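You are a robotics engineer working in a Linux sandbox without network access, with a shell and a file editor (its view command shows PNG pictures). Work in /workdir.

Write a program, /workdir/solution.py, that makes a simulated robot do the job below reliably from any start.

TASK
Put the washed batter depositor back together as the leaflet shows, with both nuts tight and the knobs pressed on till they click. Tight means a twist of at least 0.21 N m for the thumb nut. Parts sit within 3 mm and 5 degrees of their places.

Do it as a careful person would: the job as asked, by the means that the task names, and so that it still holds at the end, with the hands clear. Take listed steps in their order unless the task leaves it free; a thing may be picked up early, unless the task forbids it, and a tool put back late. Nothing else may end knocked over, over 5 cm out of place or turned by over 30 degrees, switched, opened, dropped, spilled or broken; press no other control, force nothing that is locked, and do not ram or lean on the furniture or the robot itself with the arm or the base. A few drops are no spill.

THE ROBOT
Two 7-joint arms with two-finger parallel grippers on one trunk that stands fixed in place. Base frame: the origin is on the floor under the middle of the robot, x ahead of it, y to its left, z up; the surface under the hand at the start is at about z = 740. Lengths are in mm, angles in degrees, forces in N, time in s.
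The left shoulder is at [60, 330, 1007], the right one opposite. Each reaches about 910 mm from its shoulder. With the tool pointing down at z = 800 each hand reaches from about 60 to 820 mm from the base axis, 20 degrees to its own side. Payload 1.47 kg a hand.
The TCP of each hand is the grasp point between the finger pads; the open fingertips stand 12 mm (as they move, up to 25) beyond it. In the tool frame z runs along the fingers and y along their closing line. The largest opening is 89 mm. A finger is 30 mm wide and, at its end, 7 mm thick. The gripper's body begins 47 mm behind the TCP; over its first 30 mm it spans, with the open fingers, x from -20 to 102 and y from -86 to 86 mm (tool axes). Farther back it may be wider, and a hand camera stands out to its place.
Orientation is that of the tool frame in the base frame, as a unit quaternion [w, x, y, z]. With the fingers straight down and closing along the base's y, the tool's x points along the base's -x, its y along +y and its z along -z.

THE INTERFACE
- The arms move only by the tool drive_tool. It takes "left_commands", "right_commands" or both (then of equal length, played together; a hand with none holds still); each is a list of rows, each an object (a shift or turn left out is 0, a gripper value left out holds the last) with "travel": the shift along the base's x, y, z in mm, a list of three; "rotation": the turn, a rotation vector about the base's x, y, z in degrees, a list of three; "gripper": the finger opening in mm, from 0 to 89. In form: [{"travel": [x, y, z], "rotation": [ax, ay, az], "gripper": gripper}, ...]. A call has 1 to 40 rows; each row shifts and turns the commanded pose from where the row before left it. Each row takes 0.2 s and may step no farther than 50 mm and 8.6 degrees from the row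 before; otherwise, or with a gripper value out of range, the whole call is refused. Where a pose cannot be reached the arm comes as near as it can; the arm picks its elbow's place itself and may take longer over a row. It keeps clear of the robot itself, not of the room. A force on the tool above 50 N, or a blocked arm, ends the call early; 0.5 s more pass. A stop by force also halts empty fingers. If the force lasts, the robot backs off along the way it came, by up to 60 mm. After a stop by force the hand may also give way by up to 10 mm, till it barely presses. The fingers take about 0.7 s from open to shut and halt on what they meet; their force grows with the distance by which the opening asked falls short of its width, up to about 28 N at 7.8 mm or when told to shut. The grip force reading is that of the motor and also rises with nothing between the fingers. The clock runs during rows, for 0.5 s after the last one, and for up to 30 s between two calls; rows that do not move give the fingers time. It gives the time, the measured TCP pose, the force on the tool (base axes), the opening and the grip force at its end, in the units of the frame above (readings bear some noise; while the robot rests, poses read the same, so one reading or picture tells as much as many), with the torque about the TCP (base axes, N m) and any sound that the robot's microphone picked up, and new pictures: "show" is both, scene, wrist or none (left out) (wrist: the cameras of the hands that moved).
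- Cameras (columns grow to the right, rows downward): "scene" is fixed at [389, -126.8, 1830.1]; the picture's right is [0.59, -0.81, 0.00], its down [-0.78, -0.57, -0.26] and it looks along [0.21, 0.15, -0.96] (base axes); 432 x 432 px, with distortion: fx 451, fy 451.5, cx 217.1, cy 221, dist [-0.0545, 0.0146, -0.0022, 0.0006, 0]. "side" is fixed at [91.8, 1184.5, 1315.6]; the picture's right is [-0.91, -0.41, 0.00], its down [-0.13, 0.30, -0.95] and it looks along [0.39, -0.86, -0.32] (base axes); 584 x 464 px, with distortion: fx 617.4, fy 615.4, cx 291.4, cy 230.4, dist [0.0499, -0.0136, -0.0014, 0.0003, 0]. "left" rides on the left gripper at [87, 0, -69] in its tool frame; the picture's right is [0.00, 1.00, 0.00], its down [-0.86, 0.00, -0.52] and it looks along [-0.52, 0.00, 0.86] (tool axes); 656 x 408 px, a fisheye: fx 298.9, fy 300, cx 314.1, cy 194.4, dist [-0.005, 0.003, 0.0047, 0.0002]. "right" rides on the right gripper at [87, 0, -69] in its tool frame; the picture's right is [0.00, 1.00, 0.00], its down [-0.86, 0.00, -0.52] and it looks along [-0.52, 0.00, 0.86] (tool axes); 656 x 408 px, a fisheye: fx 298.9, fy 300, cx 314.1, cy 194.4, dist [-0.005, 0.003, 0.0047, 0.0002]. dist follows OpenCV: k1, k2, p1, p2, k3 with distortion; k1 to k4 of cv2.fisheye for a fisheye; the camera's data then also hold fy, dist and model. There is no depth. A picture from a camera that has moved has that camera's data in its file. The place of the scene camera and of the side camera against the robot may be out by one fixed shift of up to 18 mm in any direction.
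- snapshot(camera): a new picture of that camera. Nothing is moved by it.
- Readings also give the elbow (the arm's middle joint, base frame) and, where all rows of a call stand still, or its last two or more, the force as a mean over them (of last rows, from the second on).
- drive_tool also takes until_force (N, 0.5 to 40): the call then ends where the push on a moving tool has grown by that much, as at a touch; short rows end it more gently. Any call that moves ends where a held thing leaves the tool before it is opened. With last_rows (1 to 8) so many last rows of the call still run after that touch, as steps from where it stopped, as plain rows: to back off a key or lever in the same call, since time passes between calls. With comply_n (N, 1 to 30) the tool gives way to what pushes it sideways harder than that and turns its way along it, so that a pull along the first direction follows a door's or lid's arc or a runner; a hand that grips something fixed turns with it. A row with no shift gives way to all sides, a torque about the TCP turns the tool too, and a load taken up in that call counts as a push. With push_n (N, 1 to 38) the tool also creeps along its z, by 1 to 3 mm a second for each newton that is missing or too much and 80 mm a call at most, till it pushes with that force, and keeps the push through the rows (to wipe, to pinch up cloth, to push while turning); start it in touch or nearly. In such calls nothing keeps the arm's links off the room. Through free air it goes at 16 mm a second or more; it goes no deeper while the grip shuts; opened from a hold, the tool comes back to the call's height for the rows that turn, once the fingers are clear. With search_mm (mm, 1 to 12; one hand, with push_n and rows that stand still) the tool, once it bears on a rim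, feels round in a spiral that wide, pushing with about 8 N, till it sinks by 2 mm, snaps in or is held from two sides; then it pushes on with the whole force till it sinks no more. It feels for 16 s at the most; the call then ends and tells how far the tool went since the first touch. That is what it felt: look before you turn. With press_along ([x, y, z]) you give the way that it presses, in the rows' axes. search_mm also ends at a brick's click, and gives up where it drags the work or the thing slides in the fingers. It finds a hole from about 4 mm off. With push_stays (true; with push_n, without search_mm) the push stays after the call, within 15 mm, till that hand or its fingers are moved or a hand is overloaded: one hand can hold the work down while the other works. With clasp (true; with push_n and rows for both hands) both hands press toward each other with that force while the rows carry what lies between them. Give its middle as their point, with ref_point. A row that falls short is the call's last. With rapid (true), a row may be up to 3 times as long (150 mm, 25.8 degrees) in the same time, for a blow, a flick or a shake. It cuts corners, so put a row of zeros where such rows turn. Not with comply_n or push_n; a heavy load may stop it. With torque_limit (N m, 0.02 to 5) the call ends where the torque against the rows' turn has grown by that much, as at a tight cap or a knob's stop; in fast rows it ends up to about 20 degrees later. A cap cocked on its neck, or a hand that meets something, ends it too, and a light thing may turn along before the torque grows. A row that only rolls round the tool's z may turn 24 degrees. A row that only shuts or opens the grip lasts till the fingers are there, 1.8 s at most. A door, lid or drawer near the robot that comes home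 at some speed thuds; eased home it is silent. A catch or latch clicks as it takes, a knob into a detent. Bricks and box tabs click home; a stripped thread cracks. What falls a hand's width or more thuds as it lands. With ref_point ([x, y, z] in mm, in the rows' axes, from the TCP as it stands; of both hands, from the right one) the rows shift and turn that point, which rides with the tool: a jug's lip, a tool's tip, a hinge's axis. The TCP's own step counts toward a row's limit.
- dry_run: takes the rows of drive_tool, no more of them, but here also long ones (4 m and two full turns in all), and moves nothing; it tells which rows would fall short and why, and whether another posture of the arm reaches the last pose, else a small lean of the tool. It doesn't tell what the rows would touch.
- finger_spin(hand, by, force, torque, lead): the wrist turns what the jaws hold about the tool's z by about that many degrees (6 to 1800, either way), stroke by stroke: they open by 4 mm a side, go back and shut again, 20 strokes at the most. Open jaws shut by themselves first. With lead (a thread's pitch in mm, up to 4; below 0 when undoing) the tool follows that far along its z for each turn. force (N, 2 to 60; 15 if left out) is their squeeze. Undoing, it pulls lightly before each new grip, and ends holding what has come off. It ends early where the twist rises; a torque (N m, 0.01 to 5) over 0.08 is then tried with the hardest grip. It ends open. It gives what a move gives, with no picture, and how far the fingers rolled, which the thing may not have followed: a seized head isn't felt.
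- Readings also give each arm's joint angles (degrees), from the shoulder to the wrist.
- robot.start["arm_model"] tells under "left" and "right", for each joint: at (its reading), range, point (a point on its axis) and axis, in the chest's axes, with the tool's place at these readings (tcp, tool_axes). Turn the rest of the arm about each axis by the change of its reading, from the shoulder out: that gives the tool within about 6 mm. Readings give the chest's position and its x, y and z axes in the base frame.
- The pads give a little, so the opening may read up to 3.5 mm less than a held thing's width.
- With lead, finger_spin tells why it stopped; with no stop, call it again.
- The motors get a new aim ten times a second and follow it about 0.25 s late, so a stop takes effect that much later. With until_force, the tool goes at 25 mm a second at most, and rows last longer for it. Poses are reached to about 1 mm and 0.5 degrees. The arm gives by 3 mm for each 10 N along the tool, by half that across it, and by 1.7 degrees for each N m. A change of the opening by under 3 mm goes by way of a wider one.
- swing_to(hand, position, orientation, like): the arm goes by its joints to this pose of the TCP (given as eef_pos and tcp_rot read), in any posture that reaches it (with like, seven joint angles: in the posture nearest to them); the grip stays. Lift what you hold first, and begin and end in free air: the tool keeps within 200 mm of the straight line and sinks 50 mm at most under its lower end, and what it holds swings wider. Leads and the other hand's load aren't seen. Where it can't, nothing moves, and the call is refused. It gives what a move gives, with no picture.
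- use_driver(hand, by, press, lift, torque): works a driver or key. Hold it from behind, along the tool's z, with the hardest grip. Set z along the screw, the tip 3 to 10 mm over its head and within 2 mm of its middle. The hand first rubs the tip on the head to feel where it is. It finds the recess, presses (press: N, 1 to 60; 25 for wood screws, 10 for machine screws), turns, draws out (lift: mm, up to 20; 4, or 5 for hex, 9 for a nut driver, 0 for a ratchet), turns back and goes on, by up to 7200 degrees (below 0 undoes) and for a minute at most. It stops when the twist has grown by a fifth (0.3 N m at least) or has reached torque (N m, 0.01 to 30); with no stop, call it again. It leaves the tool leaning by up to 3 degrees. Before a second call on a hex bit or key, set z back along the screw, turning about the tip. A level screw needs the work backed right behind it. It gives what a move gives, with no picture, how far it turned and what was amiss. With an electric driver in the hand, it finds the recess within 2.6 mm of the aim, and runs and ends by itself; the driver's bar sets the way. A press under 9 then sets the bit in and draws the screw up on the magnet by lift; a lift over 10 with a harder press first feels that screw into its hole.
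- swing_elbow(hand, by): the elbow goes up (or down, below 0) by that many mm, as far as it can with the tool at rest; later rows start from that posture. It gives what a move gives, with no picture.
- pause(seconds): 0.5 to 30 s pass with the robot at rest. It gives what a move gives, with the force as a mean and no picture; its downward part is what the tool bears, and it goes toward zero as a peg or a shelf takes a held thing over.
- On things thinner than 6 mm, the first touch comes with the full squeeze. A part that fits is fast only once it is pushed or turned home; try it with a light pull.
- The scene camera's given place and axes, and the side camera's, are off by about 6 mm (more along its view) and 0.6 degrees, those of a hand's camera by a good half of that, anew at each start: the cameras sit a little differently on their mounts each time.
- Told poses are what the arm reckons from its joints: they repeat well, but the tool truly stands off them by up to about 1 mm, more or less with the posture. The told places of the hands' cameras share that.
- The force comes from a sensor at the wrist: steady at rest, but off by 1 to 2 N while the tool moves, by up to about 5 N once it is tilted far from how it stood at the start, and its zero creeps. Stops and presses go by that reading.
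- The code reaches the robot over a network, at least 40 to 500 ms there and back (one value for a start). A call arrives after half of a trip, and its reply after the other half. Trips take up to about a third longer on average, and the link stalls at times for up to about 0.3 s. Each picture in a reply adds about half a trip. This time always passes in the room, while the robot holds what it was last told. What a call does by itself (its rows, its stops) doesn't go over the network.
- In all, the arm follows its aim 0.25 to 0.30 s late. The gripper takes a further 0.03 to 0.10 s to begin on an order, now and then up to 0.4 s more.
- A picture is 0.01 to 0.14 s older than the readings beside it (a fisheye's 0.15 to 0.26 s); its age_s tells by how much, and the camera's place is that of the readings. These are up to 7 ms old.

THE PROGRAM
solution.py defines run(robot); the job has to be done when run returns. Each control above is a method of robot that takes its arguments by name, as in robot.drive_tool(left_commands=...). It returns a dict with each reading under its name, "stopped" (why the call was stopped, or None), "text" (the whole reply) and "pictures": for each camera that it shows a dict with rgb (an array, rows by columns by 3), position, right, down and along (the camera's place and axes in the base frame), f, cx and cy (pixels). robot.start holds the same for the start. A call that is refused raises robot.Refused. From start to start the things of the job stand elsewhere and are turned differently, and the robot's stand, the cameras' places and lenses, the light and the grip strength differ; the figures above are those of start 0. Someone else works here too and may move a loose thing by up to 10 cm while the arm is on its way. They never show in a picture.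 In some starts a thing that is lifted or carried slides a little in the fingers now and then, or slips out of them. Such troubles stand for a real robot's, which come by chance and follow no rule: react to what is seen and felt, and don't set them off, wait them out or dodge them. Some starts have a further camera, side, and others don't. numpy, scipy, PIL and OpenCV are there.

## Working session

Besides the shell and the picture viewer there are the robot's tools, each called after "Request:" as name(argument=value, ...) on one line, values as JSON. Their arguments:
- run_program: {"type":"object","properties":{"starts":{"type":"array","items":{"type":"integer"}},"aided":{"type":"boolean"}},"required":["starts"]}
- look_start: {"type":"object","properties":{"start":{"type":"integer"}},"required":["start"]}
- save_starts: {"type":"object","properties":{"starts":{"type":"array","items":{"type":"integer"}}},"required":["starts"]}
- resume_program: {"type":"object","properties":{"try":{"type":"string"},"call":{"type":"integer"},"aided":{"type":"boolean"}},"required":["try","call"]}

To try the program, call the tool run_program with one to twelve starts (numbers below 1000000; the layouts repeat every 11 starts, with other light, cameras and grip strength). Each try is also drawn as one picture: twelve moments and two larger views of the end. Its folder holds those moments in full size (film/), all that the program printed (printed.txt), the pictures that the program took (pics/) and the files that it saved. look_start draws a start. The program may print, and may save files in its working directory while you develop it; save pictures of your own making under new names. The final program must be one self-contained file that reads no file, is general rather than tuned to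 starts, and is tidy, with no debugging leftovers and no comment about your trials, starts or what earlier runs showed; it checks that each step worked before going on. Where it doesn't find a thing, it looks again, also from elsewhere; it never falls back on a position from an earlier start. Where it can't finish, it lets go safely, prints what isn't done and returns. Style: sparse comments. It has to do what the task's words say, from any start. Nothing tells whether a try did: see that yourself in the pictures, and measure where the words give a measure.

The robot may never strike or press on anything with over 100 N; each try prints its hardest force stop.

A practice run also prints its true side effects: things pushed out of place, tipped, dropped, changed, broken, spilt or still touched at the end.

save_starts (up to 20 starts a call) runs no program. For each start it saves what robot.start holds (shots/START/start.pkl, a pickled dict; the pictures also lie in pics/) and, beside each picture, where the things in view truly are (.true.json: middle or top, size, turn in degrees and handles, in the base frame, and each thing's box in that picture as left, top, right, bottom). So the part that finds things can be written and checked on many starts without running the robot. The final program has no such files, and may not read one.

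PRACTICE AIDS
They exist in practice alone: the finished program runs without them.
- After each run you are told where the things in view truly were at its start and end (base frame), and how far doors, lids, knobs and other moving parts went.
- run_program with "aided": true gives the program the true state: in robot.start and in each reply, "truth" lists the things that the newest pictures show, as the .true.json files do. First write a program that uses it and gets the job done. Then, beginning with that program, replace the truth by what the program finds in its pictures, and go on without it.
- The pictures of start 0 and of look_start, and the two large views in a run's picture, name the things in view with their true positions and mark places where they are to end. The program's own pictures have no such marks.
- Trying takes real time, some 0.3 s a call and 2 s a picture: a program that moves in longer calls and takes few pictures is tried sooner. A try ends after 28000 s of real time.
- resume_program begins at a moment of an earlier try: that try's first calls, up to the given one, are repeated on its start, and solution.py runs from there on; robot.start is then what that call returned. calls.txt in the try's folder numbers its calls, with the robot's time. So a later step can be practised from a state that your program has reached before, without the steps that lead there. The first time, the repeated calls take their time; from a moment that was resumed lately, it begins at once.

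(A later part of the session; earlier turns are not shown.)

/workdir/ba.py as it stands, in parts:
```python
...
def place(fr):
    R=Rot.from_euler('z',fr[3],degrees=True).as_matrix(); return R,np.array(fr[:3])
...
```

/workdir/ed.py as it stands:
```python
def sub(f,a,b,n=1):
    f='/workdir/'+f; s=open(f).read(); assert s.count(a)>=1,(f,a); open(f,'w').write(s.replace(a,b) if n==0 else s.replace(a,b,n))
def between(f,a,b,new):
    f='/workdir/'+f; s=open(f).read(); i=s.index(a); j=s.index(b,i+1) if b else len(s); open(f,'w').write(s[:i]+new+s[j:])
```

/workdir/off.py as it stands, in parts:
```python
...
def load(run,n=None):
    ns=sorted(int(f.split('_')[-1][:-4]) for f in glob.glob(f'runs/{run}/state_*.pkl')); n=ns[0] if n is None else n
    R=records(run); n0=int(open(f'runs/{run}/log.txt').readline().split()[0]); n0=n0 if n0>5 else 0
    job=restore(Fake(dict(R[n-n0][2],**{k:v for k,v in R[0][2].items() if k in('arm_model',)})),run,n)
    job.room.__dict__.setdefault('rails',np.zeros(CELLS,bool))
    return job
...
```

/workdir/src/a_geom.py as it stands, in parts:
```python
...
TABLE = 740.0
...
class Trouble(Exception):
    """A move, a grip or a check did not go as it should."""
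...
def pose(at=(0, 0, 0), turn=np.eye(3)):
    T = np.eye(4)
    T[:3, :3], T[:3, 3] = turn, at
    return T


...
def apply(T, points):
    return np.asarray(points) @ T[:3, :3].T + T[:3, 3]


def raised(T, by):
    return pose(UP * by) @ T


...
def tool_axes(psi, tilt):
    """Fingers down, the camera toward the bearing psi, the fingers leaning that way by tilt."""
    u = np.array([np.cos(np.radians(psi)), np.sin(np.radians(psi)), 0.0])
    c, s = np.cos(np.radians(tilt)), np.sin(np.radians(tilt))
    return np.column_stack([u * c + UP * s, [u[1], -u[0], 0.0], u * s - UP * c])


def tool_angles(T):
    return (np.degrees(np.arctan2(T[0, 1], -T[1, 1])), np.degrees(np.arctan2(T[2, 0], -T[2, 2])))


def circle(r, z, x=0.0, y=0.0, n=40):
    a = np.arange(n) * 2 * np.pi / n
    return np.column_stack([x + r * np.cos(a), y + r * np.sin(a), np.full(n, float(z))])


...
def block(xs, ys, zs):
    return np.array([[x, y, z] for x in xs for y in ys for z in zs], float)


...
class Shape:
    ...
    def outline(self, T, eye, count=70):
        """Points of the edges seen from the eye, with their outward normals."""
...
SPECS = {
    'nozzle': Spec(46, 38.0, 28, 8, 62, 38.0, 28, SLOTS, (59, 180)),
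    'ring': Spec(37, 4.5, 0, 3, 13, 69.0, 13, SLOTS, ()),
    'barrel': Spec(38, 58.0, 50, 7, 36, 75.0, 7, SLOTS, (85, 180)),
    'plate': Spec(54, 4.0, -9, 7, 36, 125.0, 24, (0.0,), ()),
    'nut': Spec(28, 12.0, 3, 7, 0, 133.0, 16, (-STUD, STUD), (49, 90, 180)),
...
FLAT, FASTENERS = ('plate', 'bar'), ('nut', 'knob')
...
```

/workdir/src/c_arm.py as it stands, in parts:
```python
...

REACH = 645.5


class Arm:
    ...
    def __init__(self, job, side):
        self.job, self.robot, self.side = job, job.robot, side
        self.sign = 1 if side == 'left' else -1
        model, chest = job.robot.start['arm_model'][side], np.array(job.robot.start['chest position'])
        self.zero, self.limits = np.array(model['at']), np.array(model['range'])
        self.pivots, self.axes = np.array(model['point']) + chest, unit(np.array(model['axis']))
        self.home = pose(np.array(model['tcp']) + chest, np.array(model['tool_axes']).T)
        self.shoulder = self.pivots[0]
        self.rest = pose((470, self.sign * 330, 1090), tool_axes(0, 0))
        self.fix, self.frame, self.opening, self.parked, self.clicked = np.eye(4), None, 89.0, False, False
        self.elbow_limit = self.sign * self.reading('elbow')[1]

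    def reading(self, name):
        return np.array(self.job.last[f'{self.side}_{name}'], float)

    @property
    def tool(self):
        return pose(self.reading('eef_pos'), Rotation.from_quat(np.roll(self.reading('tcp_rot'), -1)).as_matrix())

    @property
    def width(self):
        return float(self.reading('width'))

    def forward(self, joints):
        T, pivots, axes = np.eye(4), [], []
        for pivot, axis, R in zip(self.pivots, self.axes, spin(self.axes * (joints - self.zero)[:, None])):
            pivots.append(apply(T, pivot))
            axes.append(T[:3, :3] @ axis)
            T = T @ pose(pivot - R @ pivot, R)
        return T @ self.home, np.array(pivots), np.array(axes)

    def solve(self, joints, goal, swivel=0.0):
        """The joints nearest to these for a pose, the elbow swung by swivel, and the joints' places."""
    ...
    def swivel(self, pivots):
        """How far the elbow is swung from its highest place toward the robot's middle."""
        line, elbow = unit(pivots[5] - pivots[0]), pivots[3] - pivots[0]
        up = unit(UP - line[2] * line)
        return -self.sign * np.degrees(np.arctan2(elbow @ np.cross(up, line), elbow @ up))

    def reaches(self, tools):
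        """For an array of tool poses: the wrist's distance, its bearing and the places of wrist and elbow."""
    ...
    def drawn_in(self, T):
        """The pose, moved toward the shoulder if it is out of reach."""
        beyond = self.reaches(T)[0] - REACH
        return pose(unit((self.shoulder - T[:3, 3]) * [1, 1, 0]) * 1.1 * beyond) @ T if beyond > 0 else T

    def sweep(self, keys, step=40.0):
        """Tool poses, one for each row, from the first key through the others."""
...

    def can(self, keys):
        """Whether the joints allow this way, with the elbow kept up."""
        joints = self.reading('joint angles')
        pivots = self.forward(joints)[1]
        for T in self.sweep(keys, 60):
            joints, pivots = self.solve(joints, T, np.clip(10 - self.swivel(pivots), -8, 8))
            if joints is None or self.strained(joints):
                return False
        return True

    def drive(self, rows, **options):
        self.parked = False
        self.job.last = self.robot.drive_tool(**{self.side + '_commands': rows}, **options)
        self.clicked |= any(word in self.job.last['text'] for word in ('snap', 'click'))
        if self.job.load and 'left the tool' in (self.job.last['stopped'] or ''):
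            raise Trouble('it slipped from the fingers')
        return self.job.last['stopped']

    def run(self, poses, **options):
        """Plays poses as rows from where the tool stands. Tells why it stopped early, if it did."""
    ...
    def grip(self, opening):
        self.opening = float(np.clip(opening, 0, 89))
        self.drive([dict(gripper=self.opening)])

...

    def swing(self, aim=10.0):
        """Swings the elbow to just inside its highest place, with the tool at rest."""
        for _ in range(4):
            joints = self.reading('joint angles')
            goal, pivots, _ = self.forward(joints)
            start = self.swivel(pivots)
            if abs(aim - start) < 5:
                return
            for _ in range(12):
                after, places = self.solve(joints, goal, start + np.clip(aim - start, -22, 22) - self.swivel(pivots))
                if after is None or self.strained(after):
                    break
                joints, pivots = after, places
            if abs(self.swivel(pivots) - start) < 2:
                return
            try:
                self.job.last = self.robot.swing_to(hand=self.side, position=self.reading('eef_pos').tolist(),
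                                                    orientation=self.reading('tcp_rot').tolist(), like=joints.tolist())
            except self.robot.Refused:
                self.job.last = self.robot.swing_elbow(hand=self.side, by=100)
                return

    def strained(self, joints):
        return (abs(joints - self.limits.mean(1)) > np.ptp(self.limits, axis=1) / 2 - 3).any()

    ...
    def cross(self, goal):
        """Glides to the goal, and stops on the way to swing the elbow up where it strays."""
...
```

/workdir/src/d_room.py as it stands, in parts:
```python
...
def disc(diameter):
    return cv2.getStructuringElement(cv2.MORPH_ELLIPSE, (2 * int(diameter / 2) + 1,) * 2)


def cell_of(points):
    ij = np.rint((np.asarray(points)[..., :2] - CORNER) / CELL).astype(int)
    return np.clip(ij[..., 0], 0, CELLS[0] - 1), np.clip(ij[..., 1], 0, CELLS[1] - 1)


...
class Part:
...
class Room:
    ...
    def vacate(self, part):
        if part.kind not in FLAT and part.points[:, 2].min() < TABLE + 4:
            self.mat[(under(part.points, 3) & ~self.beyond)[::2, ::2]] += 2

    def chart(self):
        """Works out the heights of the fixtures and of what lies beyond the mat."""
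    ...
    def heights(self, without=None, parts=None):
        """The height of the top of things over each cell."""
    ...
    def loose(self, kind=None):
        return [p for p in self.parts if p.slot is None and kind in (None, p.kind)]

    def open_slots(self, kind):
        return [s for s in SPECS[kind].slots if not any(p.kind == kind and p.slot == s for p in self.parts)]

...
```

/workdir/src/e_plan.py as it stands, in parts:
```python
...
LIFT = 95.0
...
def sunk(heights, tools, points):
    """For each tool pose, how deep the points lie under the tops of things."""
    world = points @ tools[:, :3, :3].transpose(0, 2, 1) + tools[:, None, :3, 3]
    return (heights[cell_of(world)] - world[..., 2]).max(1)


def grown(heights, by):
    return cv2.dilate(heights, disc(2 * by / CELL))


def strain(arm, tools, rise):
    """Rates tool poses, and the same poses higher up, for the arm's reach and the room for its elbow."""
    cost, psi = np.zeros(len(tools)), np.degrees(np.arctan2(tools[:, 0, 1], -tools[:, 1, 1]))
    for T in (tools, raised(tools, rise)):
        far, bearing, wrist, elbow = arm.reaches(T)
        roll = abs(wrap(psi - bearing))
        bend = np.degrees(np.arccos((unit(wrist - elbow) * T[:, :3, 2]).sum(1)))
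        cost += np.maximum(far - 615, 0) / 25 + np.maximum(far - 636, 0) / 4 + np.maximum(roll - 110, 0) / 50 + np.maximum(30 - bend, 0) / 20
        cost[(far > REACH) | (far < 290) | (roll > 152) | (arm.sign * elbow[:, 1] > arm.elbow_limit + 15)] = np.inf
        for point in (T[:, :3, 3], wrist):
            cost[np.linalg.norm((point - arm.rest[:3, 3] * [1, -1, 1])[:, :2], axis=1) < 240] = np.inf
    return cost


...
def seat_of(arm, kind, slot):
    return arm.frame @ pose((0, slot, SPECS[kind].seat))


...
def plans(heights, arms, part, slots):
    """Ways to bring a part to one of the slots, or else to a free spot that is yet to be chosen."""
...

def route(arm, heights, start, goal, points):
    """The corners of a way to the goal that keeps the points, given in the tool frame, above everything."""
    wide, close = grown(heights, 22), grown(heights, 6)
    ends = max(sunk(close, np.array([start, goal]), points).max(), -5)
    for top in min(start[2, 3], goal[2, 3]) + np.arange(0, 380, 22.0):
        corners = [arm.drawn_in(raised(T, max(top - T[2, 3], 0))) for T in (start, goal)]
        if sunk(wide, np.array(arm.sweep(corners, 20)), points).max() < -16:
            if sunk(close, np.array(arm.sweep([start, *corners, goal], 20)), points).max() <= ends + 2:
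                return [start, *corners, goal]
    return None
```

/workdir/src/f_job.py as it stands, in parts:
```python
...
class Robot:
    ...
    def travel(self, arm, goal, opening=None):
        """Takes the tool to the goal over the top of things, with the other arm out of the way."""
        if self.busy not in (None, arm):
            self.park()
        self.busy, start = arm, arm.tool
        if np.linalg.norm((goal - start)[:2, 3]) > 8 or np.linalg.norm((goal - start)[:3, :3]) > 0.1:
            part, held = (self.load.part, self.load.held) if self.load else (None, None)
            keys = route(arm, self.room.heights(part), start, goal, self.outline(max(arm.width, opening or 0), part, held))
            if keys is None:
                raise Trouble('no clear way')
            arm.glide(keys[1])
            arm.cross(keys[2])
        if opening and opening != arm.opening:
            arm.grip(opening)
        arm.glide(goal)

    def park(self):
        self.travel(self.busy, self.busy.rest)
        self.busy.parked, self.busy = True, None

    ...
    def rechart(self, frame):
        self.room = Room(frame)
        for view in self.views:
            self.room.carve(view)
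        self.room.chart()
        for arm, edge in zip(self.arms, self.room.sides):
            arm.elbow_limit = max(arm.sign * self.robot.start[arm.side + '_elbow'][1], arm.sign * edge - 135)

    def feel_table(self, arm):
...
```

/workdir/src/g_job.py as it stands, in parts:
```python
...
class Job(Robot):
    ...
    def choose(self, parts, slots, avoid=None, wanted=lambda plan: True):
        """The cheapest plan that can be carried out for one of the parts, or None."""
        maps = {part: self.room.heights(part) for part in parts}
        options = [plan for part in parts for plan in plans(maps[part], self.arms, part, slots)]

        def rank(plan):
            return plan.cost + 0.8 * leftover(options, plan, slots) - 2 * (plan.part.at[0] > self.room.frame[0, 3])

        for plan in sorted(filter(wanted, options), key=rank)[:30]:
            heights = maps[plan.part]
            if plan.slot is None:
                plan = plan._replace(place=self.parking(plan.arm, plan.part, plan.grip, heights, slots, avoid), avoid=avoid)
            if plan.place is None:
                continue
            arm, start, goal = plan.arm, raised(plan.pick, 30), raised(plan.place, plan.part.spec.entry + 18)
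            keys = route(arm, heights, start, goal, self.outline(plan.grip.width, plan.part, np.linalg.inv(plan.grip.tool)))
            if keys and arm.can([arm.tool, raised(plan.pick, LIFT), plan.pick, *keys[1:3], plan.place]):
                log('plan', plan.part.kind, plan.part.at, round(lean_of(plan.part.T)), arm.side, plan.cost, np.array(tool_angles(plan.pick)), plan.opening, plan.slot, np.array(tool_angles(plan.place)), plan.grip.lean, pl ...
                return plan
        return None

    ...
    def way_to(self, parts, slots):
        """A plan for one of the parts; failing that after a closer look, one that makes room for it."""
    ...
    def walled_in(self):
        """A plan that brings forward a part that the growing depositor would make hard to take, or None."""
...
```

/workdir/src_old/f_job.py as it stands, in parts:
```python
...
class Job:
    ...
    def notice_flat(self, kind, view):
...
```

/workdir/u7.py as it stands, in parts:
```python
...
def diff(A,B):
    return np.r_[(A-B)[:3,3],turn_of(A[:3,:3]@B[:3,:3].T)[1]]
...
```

View /workdir/runs/020_start27/film.png

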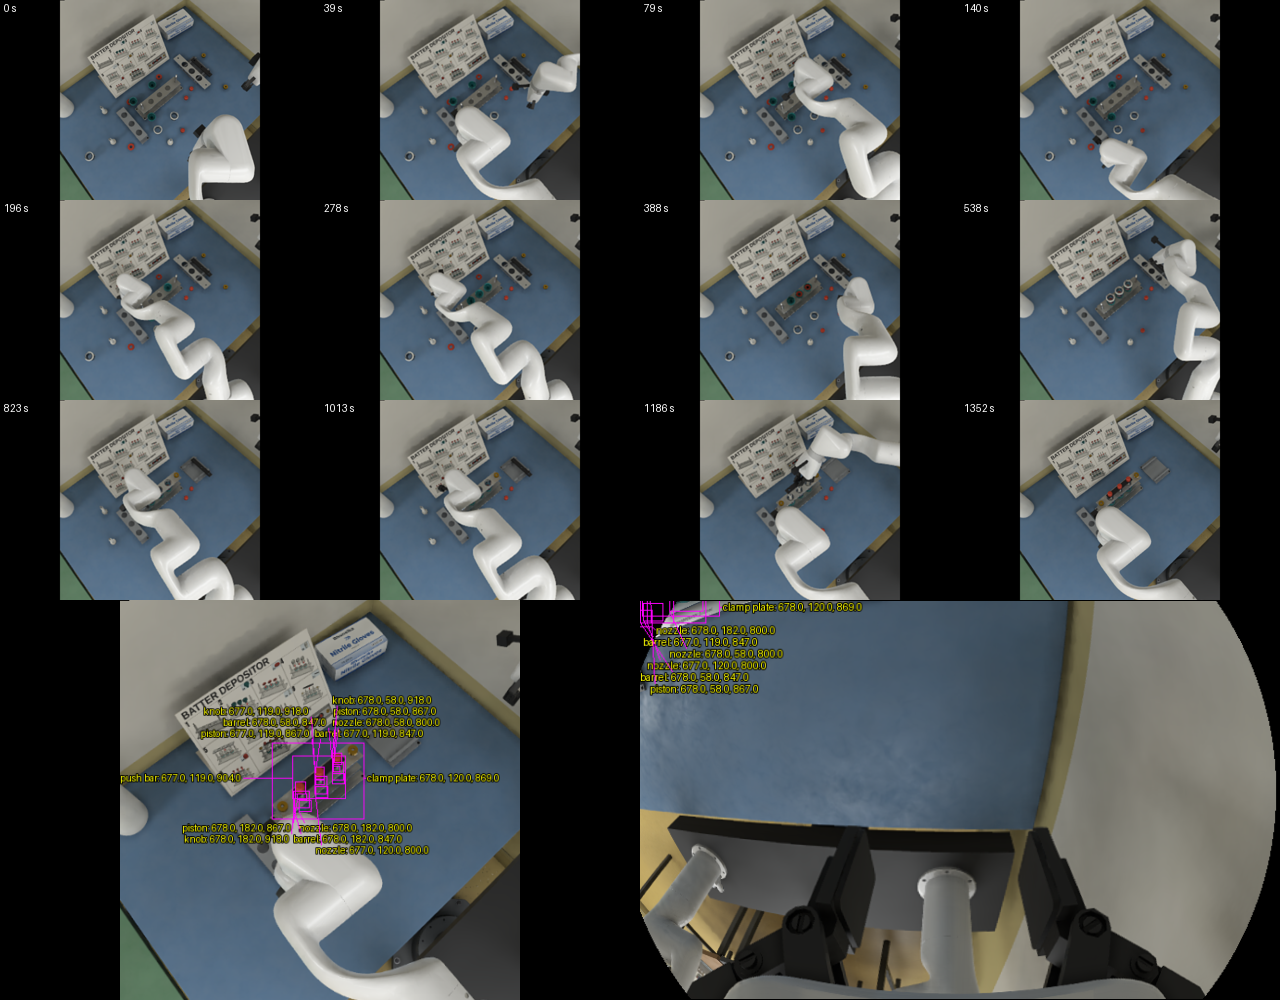

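```bash
cd /workdir; cat > w12.py <<'E'
from off import *
job=load('020_start31',404); R=job.room
part=R.loose('nut')[0]; H=R.heights(part); print(part.at,R.open_slots('nut'))
for p in sorted(plans(H,job.arms,part,R.open_slots('nut')),key=lambda p:p.cost)[:6]:
    print(p.arm.side,p.cost,tool_angles(p.pick),p.slot)
    if p.slot is not None:
        arm=p.arm; start, goal = raised(p.pick, 30), raised(p.place, 34)
        keys=route(arm,H,start,goal,job.outline(p.grip.width,part,np.linalg.inv(p.grip.tool)))
        print('  keys',keys and [k[:3,3] for k in keys], tool_angles(p.place), arm.reading('joint angles'))
        if keys:
            joints = arm.reading('joint angles'); pivots = arm.forward(joints)[1]
            for T in arm.sweep([arm.tool, raised(p.pick, LIFT), p.pick, *keys[1:3], p.place], 60):
                joints, pivots = arm.solve(joints, T, np.clip(10 - arm.swivel(pivots), -8, 8))
                if joints is None or arm.strained(joints): print('  fail',T[:3,3],tool_angles(T),joints); break
E
python3 w12.py
```

```text
[470.97   9.78 749.21] [-122.0]
right 1.4695843193384108 (np.float64(0.0), np.float64(0.0)) -122.0
  keys [array([470.97,   9.78, 799.98]), array([470.97,   9.78, 931.98]), array([677.18, -50.97, 936.98]), array([677.18, -50.97, 936.98])] (np.float64(127.41898383102621), np.float64(0.0)) [ 138.4   16.7 -144.8  110.5    9.5   83.5   -8.8]
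  fail [470.86 -14.5  881.04] (np.float64(0.016363185184417206), np.float64(-0.008201453116211482)) [ 174.45  -20.62 -133.07  112.82  -18.49   54.23   50.54]
left 11.97058480171996 (np.float64(-142.5), np.float64(0.0)) None
left 12.409836491994554 (np.float64(-142.5), np.float64(6.000000000000001)) None
right 12.469584319338411 (np.float64(0.0), np.float64(0.0)) None
left 12.854102135630548 (np.float64(-142.5), np.float64(12.0)) None
right 12.912801381808412 (np.float64(0.0), np.float64(6.000000000000001)) None
```

```bash
cd /workdir; cp -r src src_020; python3 - <<'E'
from ed import *
# ---- arm
between('src/c_arm.py',"    def can(self","    def drive(self",'''    def can(self, poses):
        """Whether the joints allow these poses one after the other, with the elbow kept up."""
        joints = self.reading('joint angles')
        pivots = self.forward(joints)[1]
        for T in poses:
            joints, pivots = self.solve(joints, T, np.clip(10 - self.swivel(pivots), -8, 8) * (abs(joints[1]) > 22))
            if joints is None or self.strained(joints):
                return False
        return True

''')
between('src/c_arm.py',"    def swing(self",None,'''    def swing_to(self, joints):
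        """Takes the posture nearest to these joints, with the tool ending where it stands. Tells whether it could."""
        try:
            self.job.last = self.robot.swing_to(hand=self.side, position=self.reading('eef_pos').tolist(),
                                                orientation=self.reading('tcp_rot').tolist(), like=list(map(float, joints)))
        except self.robot.Refused:
            return False
        return True

    def swing(self, aim=10.0):
        """Swings the elbow to just inside its highest place, without winding the shoulder up."""
        for _ in range(4):
            joints = self.reading('joint angles')
            goal, pivots, _ = self.forward(joints)
            start, bearing = self.swivel(pivots), self.reaches(goal)[1]
            if abs(aim - start) < 5:
                return
            for share in np.minimum(np.arange(1, 15) / 10, 1):
                after, places = self.solve(joints, goal, start + share * np.clip(aim - start, -22, 22) - self.swivel(pivots))
                if after is None or self.strained(after) or abs(after[0] - bearing) > max(75, abs(joints[0] - bearing)):
                    break
                joints, pivots = after, places
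            if abs(self.swivel(pivots) - start) < 2:
                return
            if not self.swing_to(joints):
                self.job.last = self.robot.swing_elbow(hand=self.side, by=100)
                return

    def strained(self, joints):
        return (abs(joints - self.limits.mean(1)) > np.ptp(self.limits, axis=1) / 2 - 3).any()

    def glide(self, goal, step=40.0):
        if np.abs(self.tool - goal).max() > 1.5 or np.abs(self.tool - goal)[:3, :3].max() > 0.03:
            if self.run(self.sweep([self.tool, goal], step)):
                raise Trouble(self.job.last['stopped'])

    def follow(self, poses):
        """Plays poses as rows, and stops on the way to swing the elbow up where it strays."""
        stuck = False
        while len(poses):
            joints, n = self.reading('joint angles'), 0
            limit = max(self.elbow_limit, self.sign * self.reading('elbow')[1]) + 6
            for T in poses:
                joints, pivots = self.solve(joints, T)
                if joints is None or self.strained(joints) or self.sign * pivots[3, 1] > limit:
                    break
                if n > 1 and not -30 < self.swivel(pivots) < 50:
                    break
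                n += 1
            if n == 0 and stuck:
                raise Trouble('the arm cannot go that way')
            if n and self.run(poses[:n]):
                raise Trouble(self.job.last['stopped'])
            poses, stuck = poses[n:], n == 0
            swivel = self.swivel(self.forward(self.reading('joint angles'))[1])
            if len(poses) or not -12 < swivel < 32 or self.sign * self.reading('elbow')[1] > self.elbow_limit:
                self.swing(30 if stuck and swivel > 4 else 10)
''')
sub('src/c_arm.py',"REACH = 645.5\n","REACH = 645.5\nREST_JOINTS = (0, -10, 0, 110, 0, 85, 0)\n")
sub('src/c_arm.py',"self.rest = pose((470, self.sign * 330, 1090), tool_axes(0, 0))","self.rest = pose((480, self.sign * 330, 1060), tool_axes(0, 0))")
# ---- planning
sub('src/e_plan.py',"""(roll > 152) | (arm.sign * elbow[:, 1] > arm.elbow_limit + 15)] = np.inf
""","""(roll > 152)] = np.inf
        cost[np.maximum(arm.sign * elbow[:, 1], arm.sign * wrist[:, 1]) > arm.elbow_limit + 25] = np.inf
""")
sub('src/e_plan.py',"(point - arm.rest[:3, 3] * [1, -1, 1])[:, :2]","(point - arm.other.rest[:3, 3])[:, :2]")
sub('src/c_arm.py',"""    @property
    def tool(self)""","""    @property
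    def other(self):
        return self.job.arms[self.sign < 0]

    @property
    def tool(self)""")
between('src/e_plan.py',"def route(",None,'''def detour(arm, heights, start, goal, points):
    """The corners of a way that keeps a load low and over bare mat as far as may be."""
    coarse = cv2.dilate(heights, np.ones((5, 5), np.uint8))[::5, ::5] - TABLE
    spread = np.vstack([points @ T[:3, :3].T for T in (start, goal)])
    radius, above = np.hypot(*spread[:, :2].T), spread[:, 2] - spread[:, 2].min()
    floor = np.max([cv2.dilate(coarse, disc((r + 40) / 5)) - above[radius >= r].min() for r in np.arange(0, radius.max(), 22)], 0)
    price = 1 + floor / 25 + 3 * (cv2.dilate(coarse, disc(9)) > 1)
    ends, spots = np.array([start[:2, 3], goal[:2, 3]]), block(np.arange(420, 830, 30), np.arange(-600, 661, 30), [0])[:, :2]
    far = np.linalg.norm(spots - arm.shoulder[:2], axis=1)
    usable = (far > 380) & (far < np.linalg.norm(ends - arm.shoulder[:2], axis=1).max())
    usable &= np.linalg.norm(spots - arm.other.rest[:2, 3], axis=1) > 260
    usable &= np.linalg.norm(spots[:, None] - ends, axis=2).sum(1) < np.linalg.norm(ends[1] - ends[0]) + 300
    spots = np.vstack([ends, spots[usable]])
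    legs = spots - spots[:, None]
    i, j = cell_of(spots[:, None, None] + legs[:, :, None] * np.linspace(0.02, 0.98, 25)[:, None])
    lengths = np.linalg.norm(legs, axis=2)
    cost = price[i // 5, j // 5].mean(2) * lengths + 40 * (lengths > 0)
    first, second = np.unravel_index((cost[0][:, None] + cost + cost[1]).argmin(), cost.shape)
    return spots[list(dict.fromkeys([0, first, second, 1]))]


def route(arm, heights, start, goal, points, low=False):
    """Rows from over the start to over the goal that keep the points, given in the tool frame, above everything.

    They run straight and level; or low, so that a load that slips does not fall far."""
    wide, close = grown(heights, 22), grown(heights, 6)
    corners = detour(arm, heights, start, goal, points) if low else np.array([start[:2, 3], goal[:2, 3]])
    line, gone = arm.sweep([start, goal], 10), np.r_[0, np.cumsum(np.linalg.norm(np.diff(corners, axis=0), axis=1))]
    turns = [start] + [line[int(len(line) * part / (gone[-1] + 1))] for part in gone[1:-1]] + [goal]
    keys = [pose((*corner, TABLE), T[:3, :3]) for corner, T in zip(corners, turns)]
    flat = keys[:1] + arm.sweep(keys, 20)
    apart = abs(np.arange(len(flat))[:, None] - np.arange(len(flat)))
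    need = np.zeros(len(flat))
    need[[0, -1]] = (start[2, 3] - TABLE, goal[2, 3] - TABLE) if low else min(start[2, 3], goal[2, 3]) - TABLE
    while need.max() < 480:
        need = (need - 18 * low * np.maximum(apart - 1, 0)).max(1)
        poses = np.array([arm.drawn_in(raised(T, by)) for T, by in zip(flat, need)])
        lack = sunk(wide, poses, points) + 18
        if lack.max() < 0:
            legs = np.array(arm.sweep([start, poses[0]], 20) + arm.sweep([poses[-1], goal], 20))
            if sunk(close, legs, points).max() <= max(sunk(close, np.array([start, goal]), points).max(), -5) + 2:
                return list(poses) if low else [poses[0]] + arm.sweep([poses[0], poses[-1]])
            lack[[0, -1]] = 20
        need += np.clip(lack + 3, 0, 45)
    return None
''')
# ---- robot
sub('src/f_job.py','''            keys = route(arm, self.room.heights(part), start, goal, self.outline(max(arm.width, opening or 0), part, held))
            if keys is None:
                raise Trouble('no clear way')
            arm.glide(keys[1])
            arm.cross(keys[2])
''','''            points = self.outline(max(arm.width, opening or 0), part, held)
            poses = route(arm, self.room.heights(part), start, goal, points, low=bool(part))
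            if poses is None:
                raise Trouble('no clear way')
            arm.glide(poses[0], step)
            arm.follow(poses[1:])
''')
sub('src/f_job.py',"self.busy, start = arm, arm.tool\n","self.busy, start, step = arm, arm.tool, 25 if self.load else 40\n")
sub('src/f_job.py',"        arm.glide(goal)\n\n    def park(self):\n        self.travel(self.busy, self.busy.rest)\n        self.busy.parked, self.busy = True, None",
"""        arm.glide(goal, step)

    def park(self):
        arm = self.busy
        self.travel(arm, arm.rest)
        if np.abs(arm.reading('joint angles') - REST_JOINTS).max() > 45:
            arm.swing_to(REST_JOINTS)
        arm.parked, self.busy = True, None""")
sub('src/f_job.py',"""            arm.elbow_limit = max(arm.sign * self.robot.start[arm.side + '_elbow'][1], arm.sign * edge - 135)
""","""            arm.elbow_limit = max(arm.sign * edge - 140, 335)
            arm.rest[1, 3] = arm.sign * np.clip(arm.sign * edge - 200, 270, 330)
""")
sub('src/g_job.py','''            keys = route(arm, heights, start, goal, self.outline(plan.grip.width, plan.part, np.linalg.inv(plan.grip.tool)))
            if keys and arm.can([arm.tool, raised(plan.pick, LIFT), plan.pick, *keys[1:3], plan.place]):
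''','''            poses = route(arm, heights, start, goal, self.outline(plan.grip.width, plan.part, np.linalg.inv(plan.grip.tool)), True)
            if poses and arm.can(arm.sweep([arm.tool, raised(plan.pick, LIFT), plan.pick], 60) + poses[::2] + [plan.place]):
''')
E
cat > w13.py <<'E'
# draw the carrying routes of a planned job
from off import *
import lib
s=int(sys.argv[1]); job=load(f'018_start{s}'); R=job.room
for a in job.arms: a.job=job
R.parts=[Part(k,T,sc) for k,T,sc in pickle.load(open(f'v/parts{s}.pkl','rb'))]
lib.log=lambda *a:None
for k in FLAT: R.notice_flat(k,job.views)
R.chart(); job.look_down=lambda *a:[]; ims=[]
for kind in SPECS:
    while R.open_slots(kind):
        slots=R.open_slots(kind); t=time.time()
        plan=(job.walled_in() if len(slots)==len(SPECS[kind].slots) else None) or job.way_to(R.loose(kind),slots)
        if not plan: R.parts+=[Part(kind,seat_of(job.arms[0],kind,x),slot=x) for x in slots]; break
        p=plan.part; H=R.heights(p); t1=time.time()
        poses=route(plan.arm,H,raised(plan.pick,30),raised(plan.place,p.spec.entry+18 if plan.slot is not None else 30),job.outline(plan.grip.width,p,np.linalg.inv(plan.grip.tool)),True)
        print(p.kind,round(t1-t,1),round(time.time()-t1,2),len(poses),[int(apply(T@np.linalg.inv(plan.grip.tool),p.shape.all_points)[:,2].min()-740) for T in poses])
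        im=cv2.applyColorMap(np.uint8(np.clip((H-TABLE)*2,0,255)),cv2.COLORMAP_TURBO)
        for T in poses: i,j=cell_of(T[:3,3]); cv2.circle(im,(int(j),int(i)),3,(255,255,255),-1)
        ims.append(cv2.resize(im[100:390,230:760][::-1,::-1],None,fx=.64,fy=.64,interpolation=cv2.INTER_AREA))
        R.vacate(p); p.T=plan.place@np.linalg.inv(plan.grip.tool); p.slot=plan.slot; p.relays+=1; R.chart()
ims+=[ims[0]*0]*(-len(ims)%4)
cv2.imwrite('v/h.png',np.vstack([np.hstack(ims[i:i+4]) for i in range(0,len(ims),4)]))
E
python3 w13.py 2 | grep -v ^flat
```

```text
knob 0.9 0.03 21 [81, 81, 74, 56, 38, 38, 38, 38, 38, 38, 38, 38, 38, 36, 21, 21, 21, 30, 30, 30, 30]
nozzle 2.8 0.03 15 [29, 29, 40, 58, 65, 66, 84, 86, 86, 86, 86, 86, 86, 86, 86]
nozzle 0.7 0.03 13 [58, 68, 86, 86, 86, 86, 86, 86, 86, 86, 86, 86, 86]
nozzle 0.3 0.06 44 [81, 81, 81, 81, 95, 95, 95, 95, 92, 81, 75, 57, 39, 21, 21, 21, 21, 21, 21, 21, 21, 21, 21, 21, 21, 21, 21, 21, 21, 21, 21, 21, 21, 21, 39, 57, 75, 86, 86, 86, 86, 86, 86, 86]
ring 2.6 0.03 27 [36, 36, 36, 36, 50, 62, 74, 74, 74, 74, 76, 76, 82, 97, 98, 103, 103, 103, 103, 103, 103, 103, 103, 103, 103, 103, 103]
ring 0.3 0.04 18 [29, 29, 29, 29, 21, 21, 32, 50, 68, 86, 104, 122, 140, 158, 158, 158, 140, 132]
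ring 0.1 0.05 24 [29, 29, 29, 29, 29, 21, 22, 33, 43, 61, 62, 76, 76, 76, 87, 87, 97, 109, 127, 145, 161, 161, 161, 161]
barrel 2.2 0.06 40 [29, 30, 48, 66, 84, 84, 84, 84, 84, 84, 84, 84, 84, 84, 84, 66, 48, 30, 21, 21, 21, 21, 21, 21, 21, 28, 46, 64, 70, 70, 73, 91, 103, 103, 103, 103, 103, 103, 103, 103]
barrel 0.6 0.05 34 [29, 29, 29, 29, 29, 21, 21, 21, 21, 21, 21, 21, 21, 21, 21, 21, 21, 21, 21, 21, 21, 21, 38, 38, 56, 74, 92, 110, 128, 146, 146, 146, 146, 146]
barrel 0.3 0.05 33 [29, 29, 29, 29, 29, 21, 21, 21, 21, 21, 21, 21, 21, 21, 21, 21, 21, 21, 21, 21, 21, 21, 38, 56, 74, 92, 110, 128, 146, 146, 146, 146, 146]
plate 1.0 0.05 16 [103, 121, 139, 157, 170, 177, 177, 177, 177, 177, 177, 177, 169, 169, 169, 169]
nut 1.3 0.04 22 [67, 74, 74, 74, 74, 74, 74, 76, 94, 112, 130, 148, 148, 155, 164, 169, 169, 169, 169, 169, 169, 169]
nut 0.2 0.03 19 [83, 83, 83, 94, 112, 130, 148, 148, 153, 164, 169, 169, 169, 169, 169, 169, 169, 169, 169]
piston 1.5 0.09 28 [48, 66, 66, 66, 66, 66, 66, 66, 48, 40, 42, 42, 42, 48, 52, 70, 88, 106, 124, 142, 160, 160, 160, 160, 160, 160, 160, 160]
piston 0.5 0.07 33 [81, 81, 81, 74, 56, 38, 21, 21, 21, 21, 21, 21, 21, 21, 21, 21, 21, 21, 22, 40, 58, 76, 94, 112, 130, 148, 160, 160, 160, 160, 160, 160, 160]
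piston 0.3 0.09 42 [81, 81, 81, 81, 81, 81, 81, 63, 45, 27, 21, 21, 21, 21, 21, 21, 21, 21, 21, 21, 21, 21, 21, 21, 21, 21, 21, 22, 40, 58, 76, 94, 112, 130, 148, 160, 160, 160, 160, 160, 160, 160]
bar 0.8 0.06 39 [45, 45, 45, 45, 44, 44, 44, 44, 41, 37, 37, 37, 37, 37, 37, 37, 37, 28, 28, 28, 28, 28, 28, 28, 44, 62, 80, 98, 116, 134, 152, 170, 188, 206, 208, 208, 208, 208, 208]
knob 1.9 0.04 22 [30, 30, 30, 30, 21, 21, 27, 45, 63, 81, 99, 117, 135, 153, 171, 189, 201, 201, 201, 201, 201, 201]
knob 0.8 0.06 33 [29, 29, 29, 29, 21, 21, 21, 21, 21, 21, 21, 21, 21, 21, 21, 21, 21, 27, 45, 63, 81, 99, 117, 135, 153, 171, 189, 201, 201, 201, 201, 201, 201]
knob 0.5 0.04 22 [161, 164, 171, 171, 171, 171, 178, 196, 209, 209, 209, 209, 209, 209, 209, 209, 209, 209, 209, 209, 209, 207]
```

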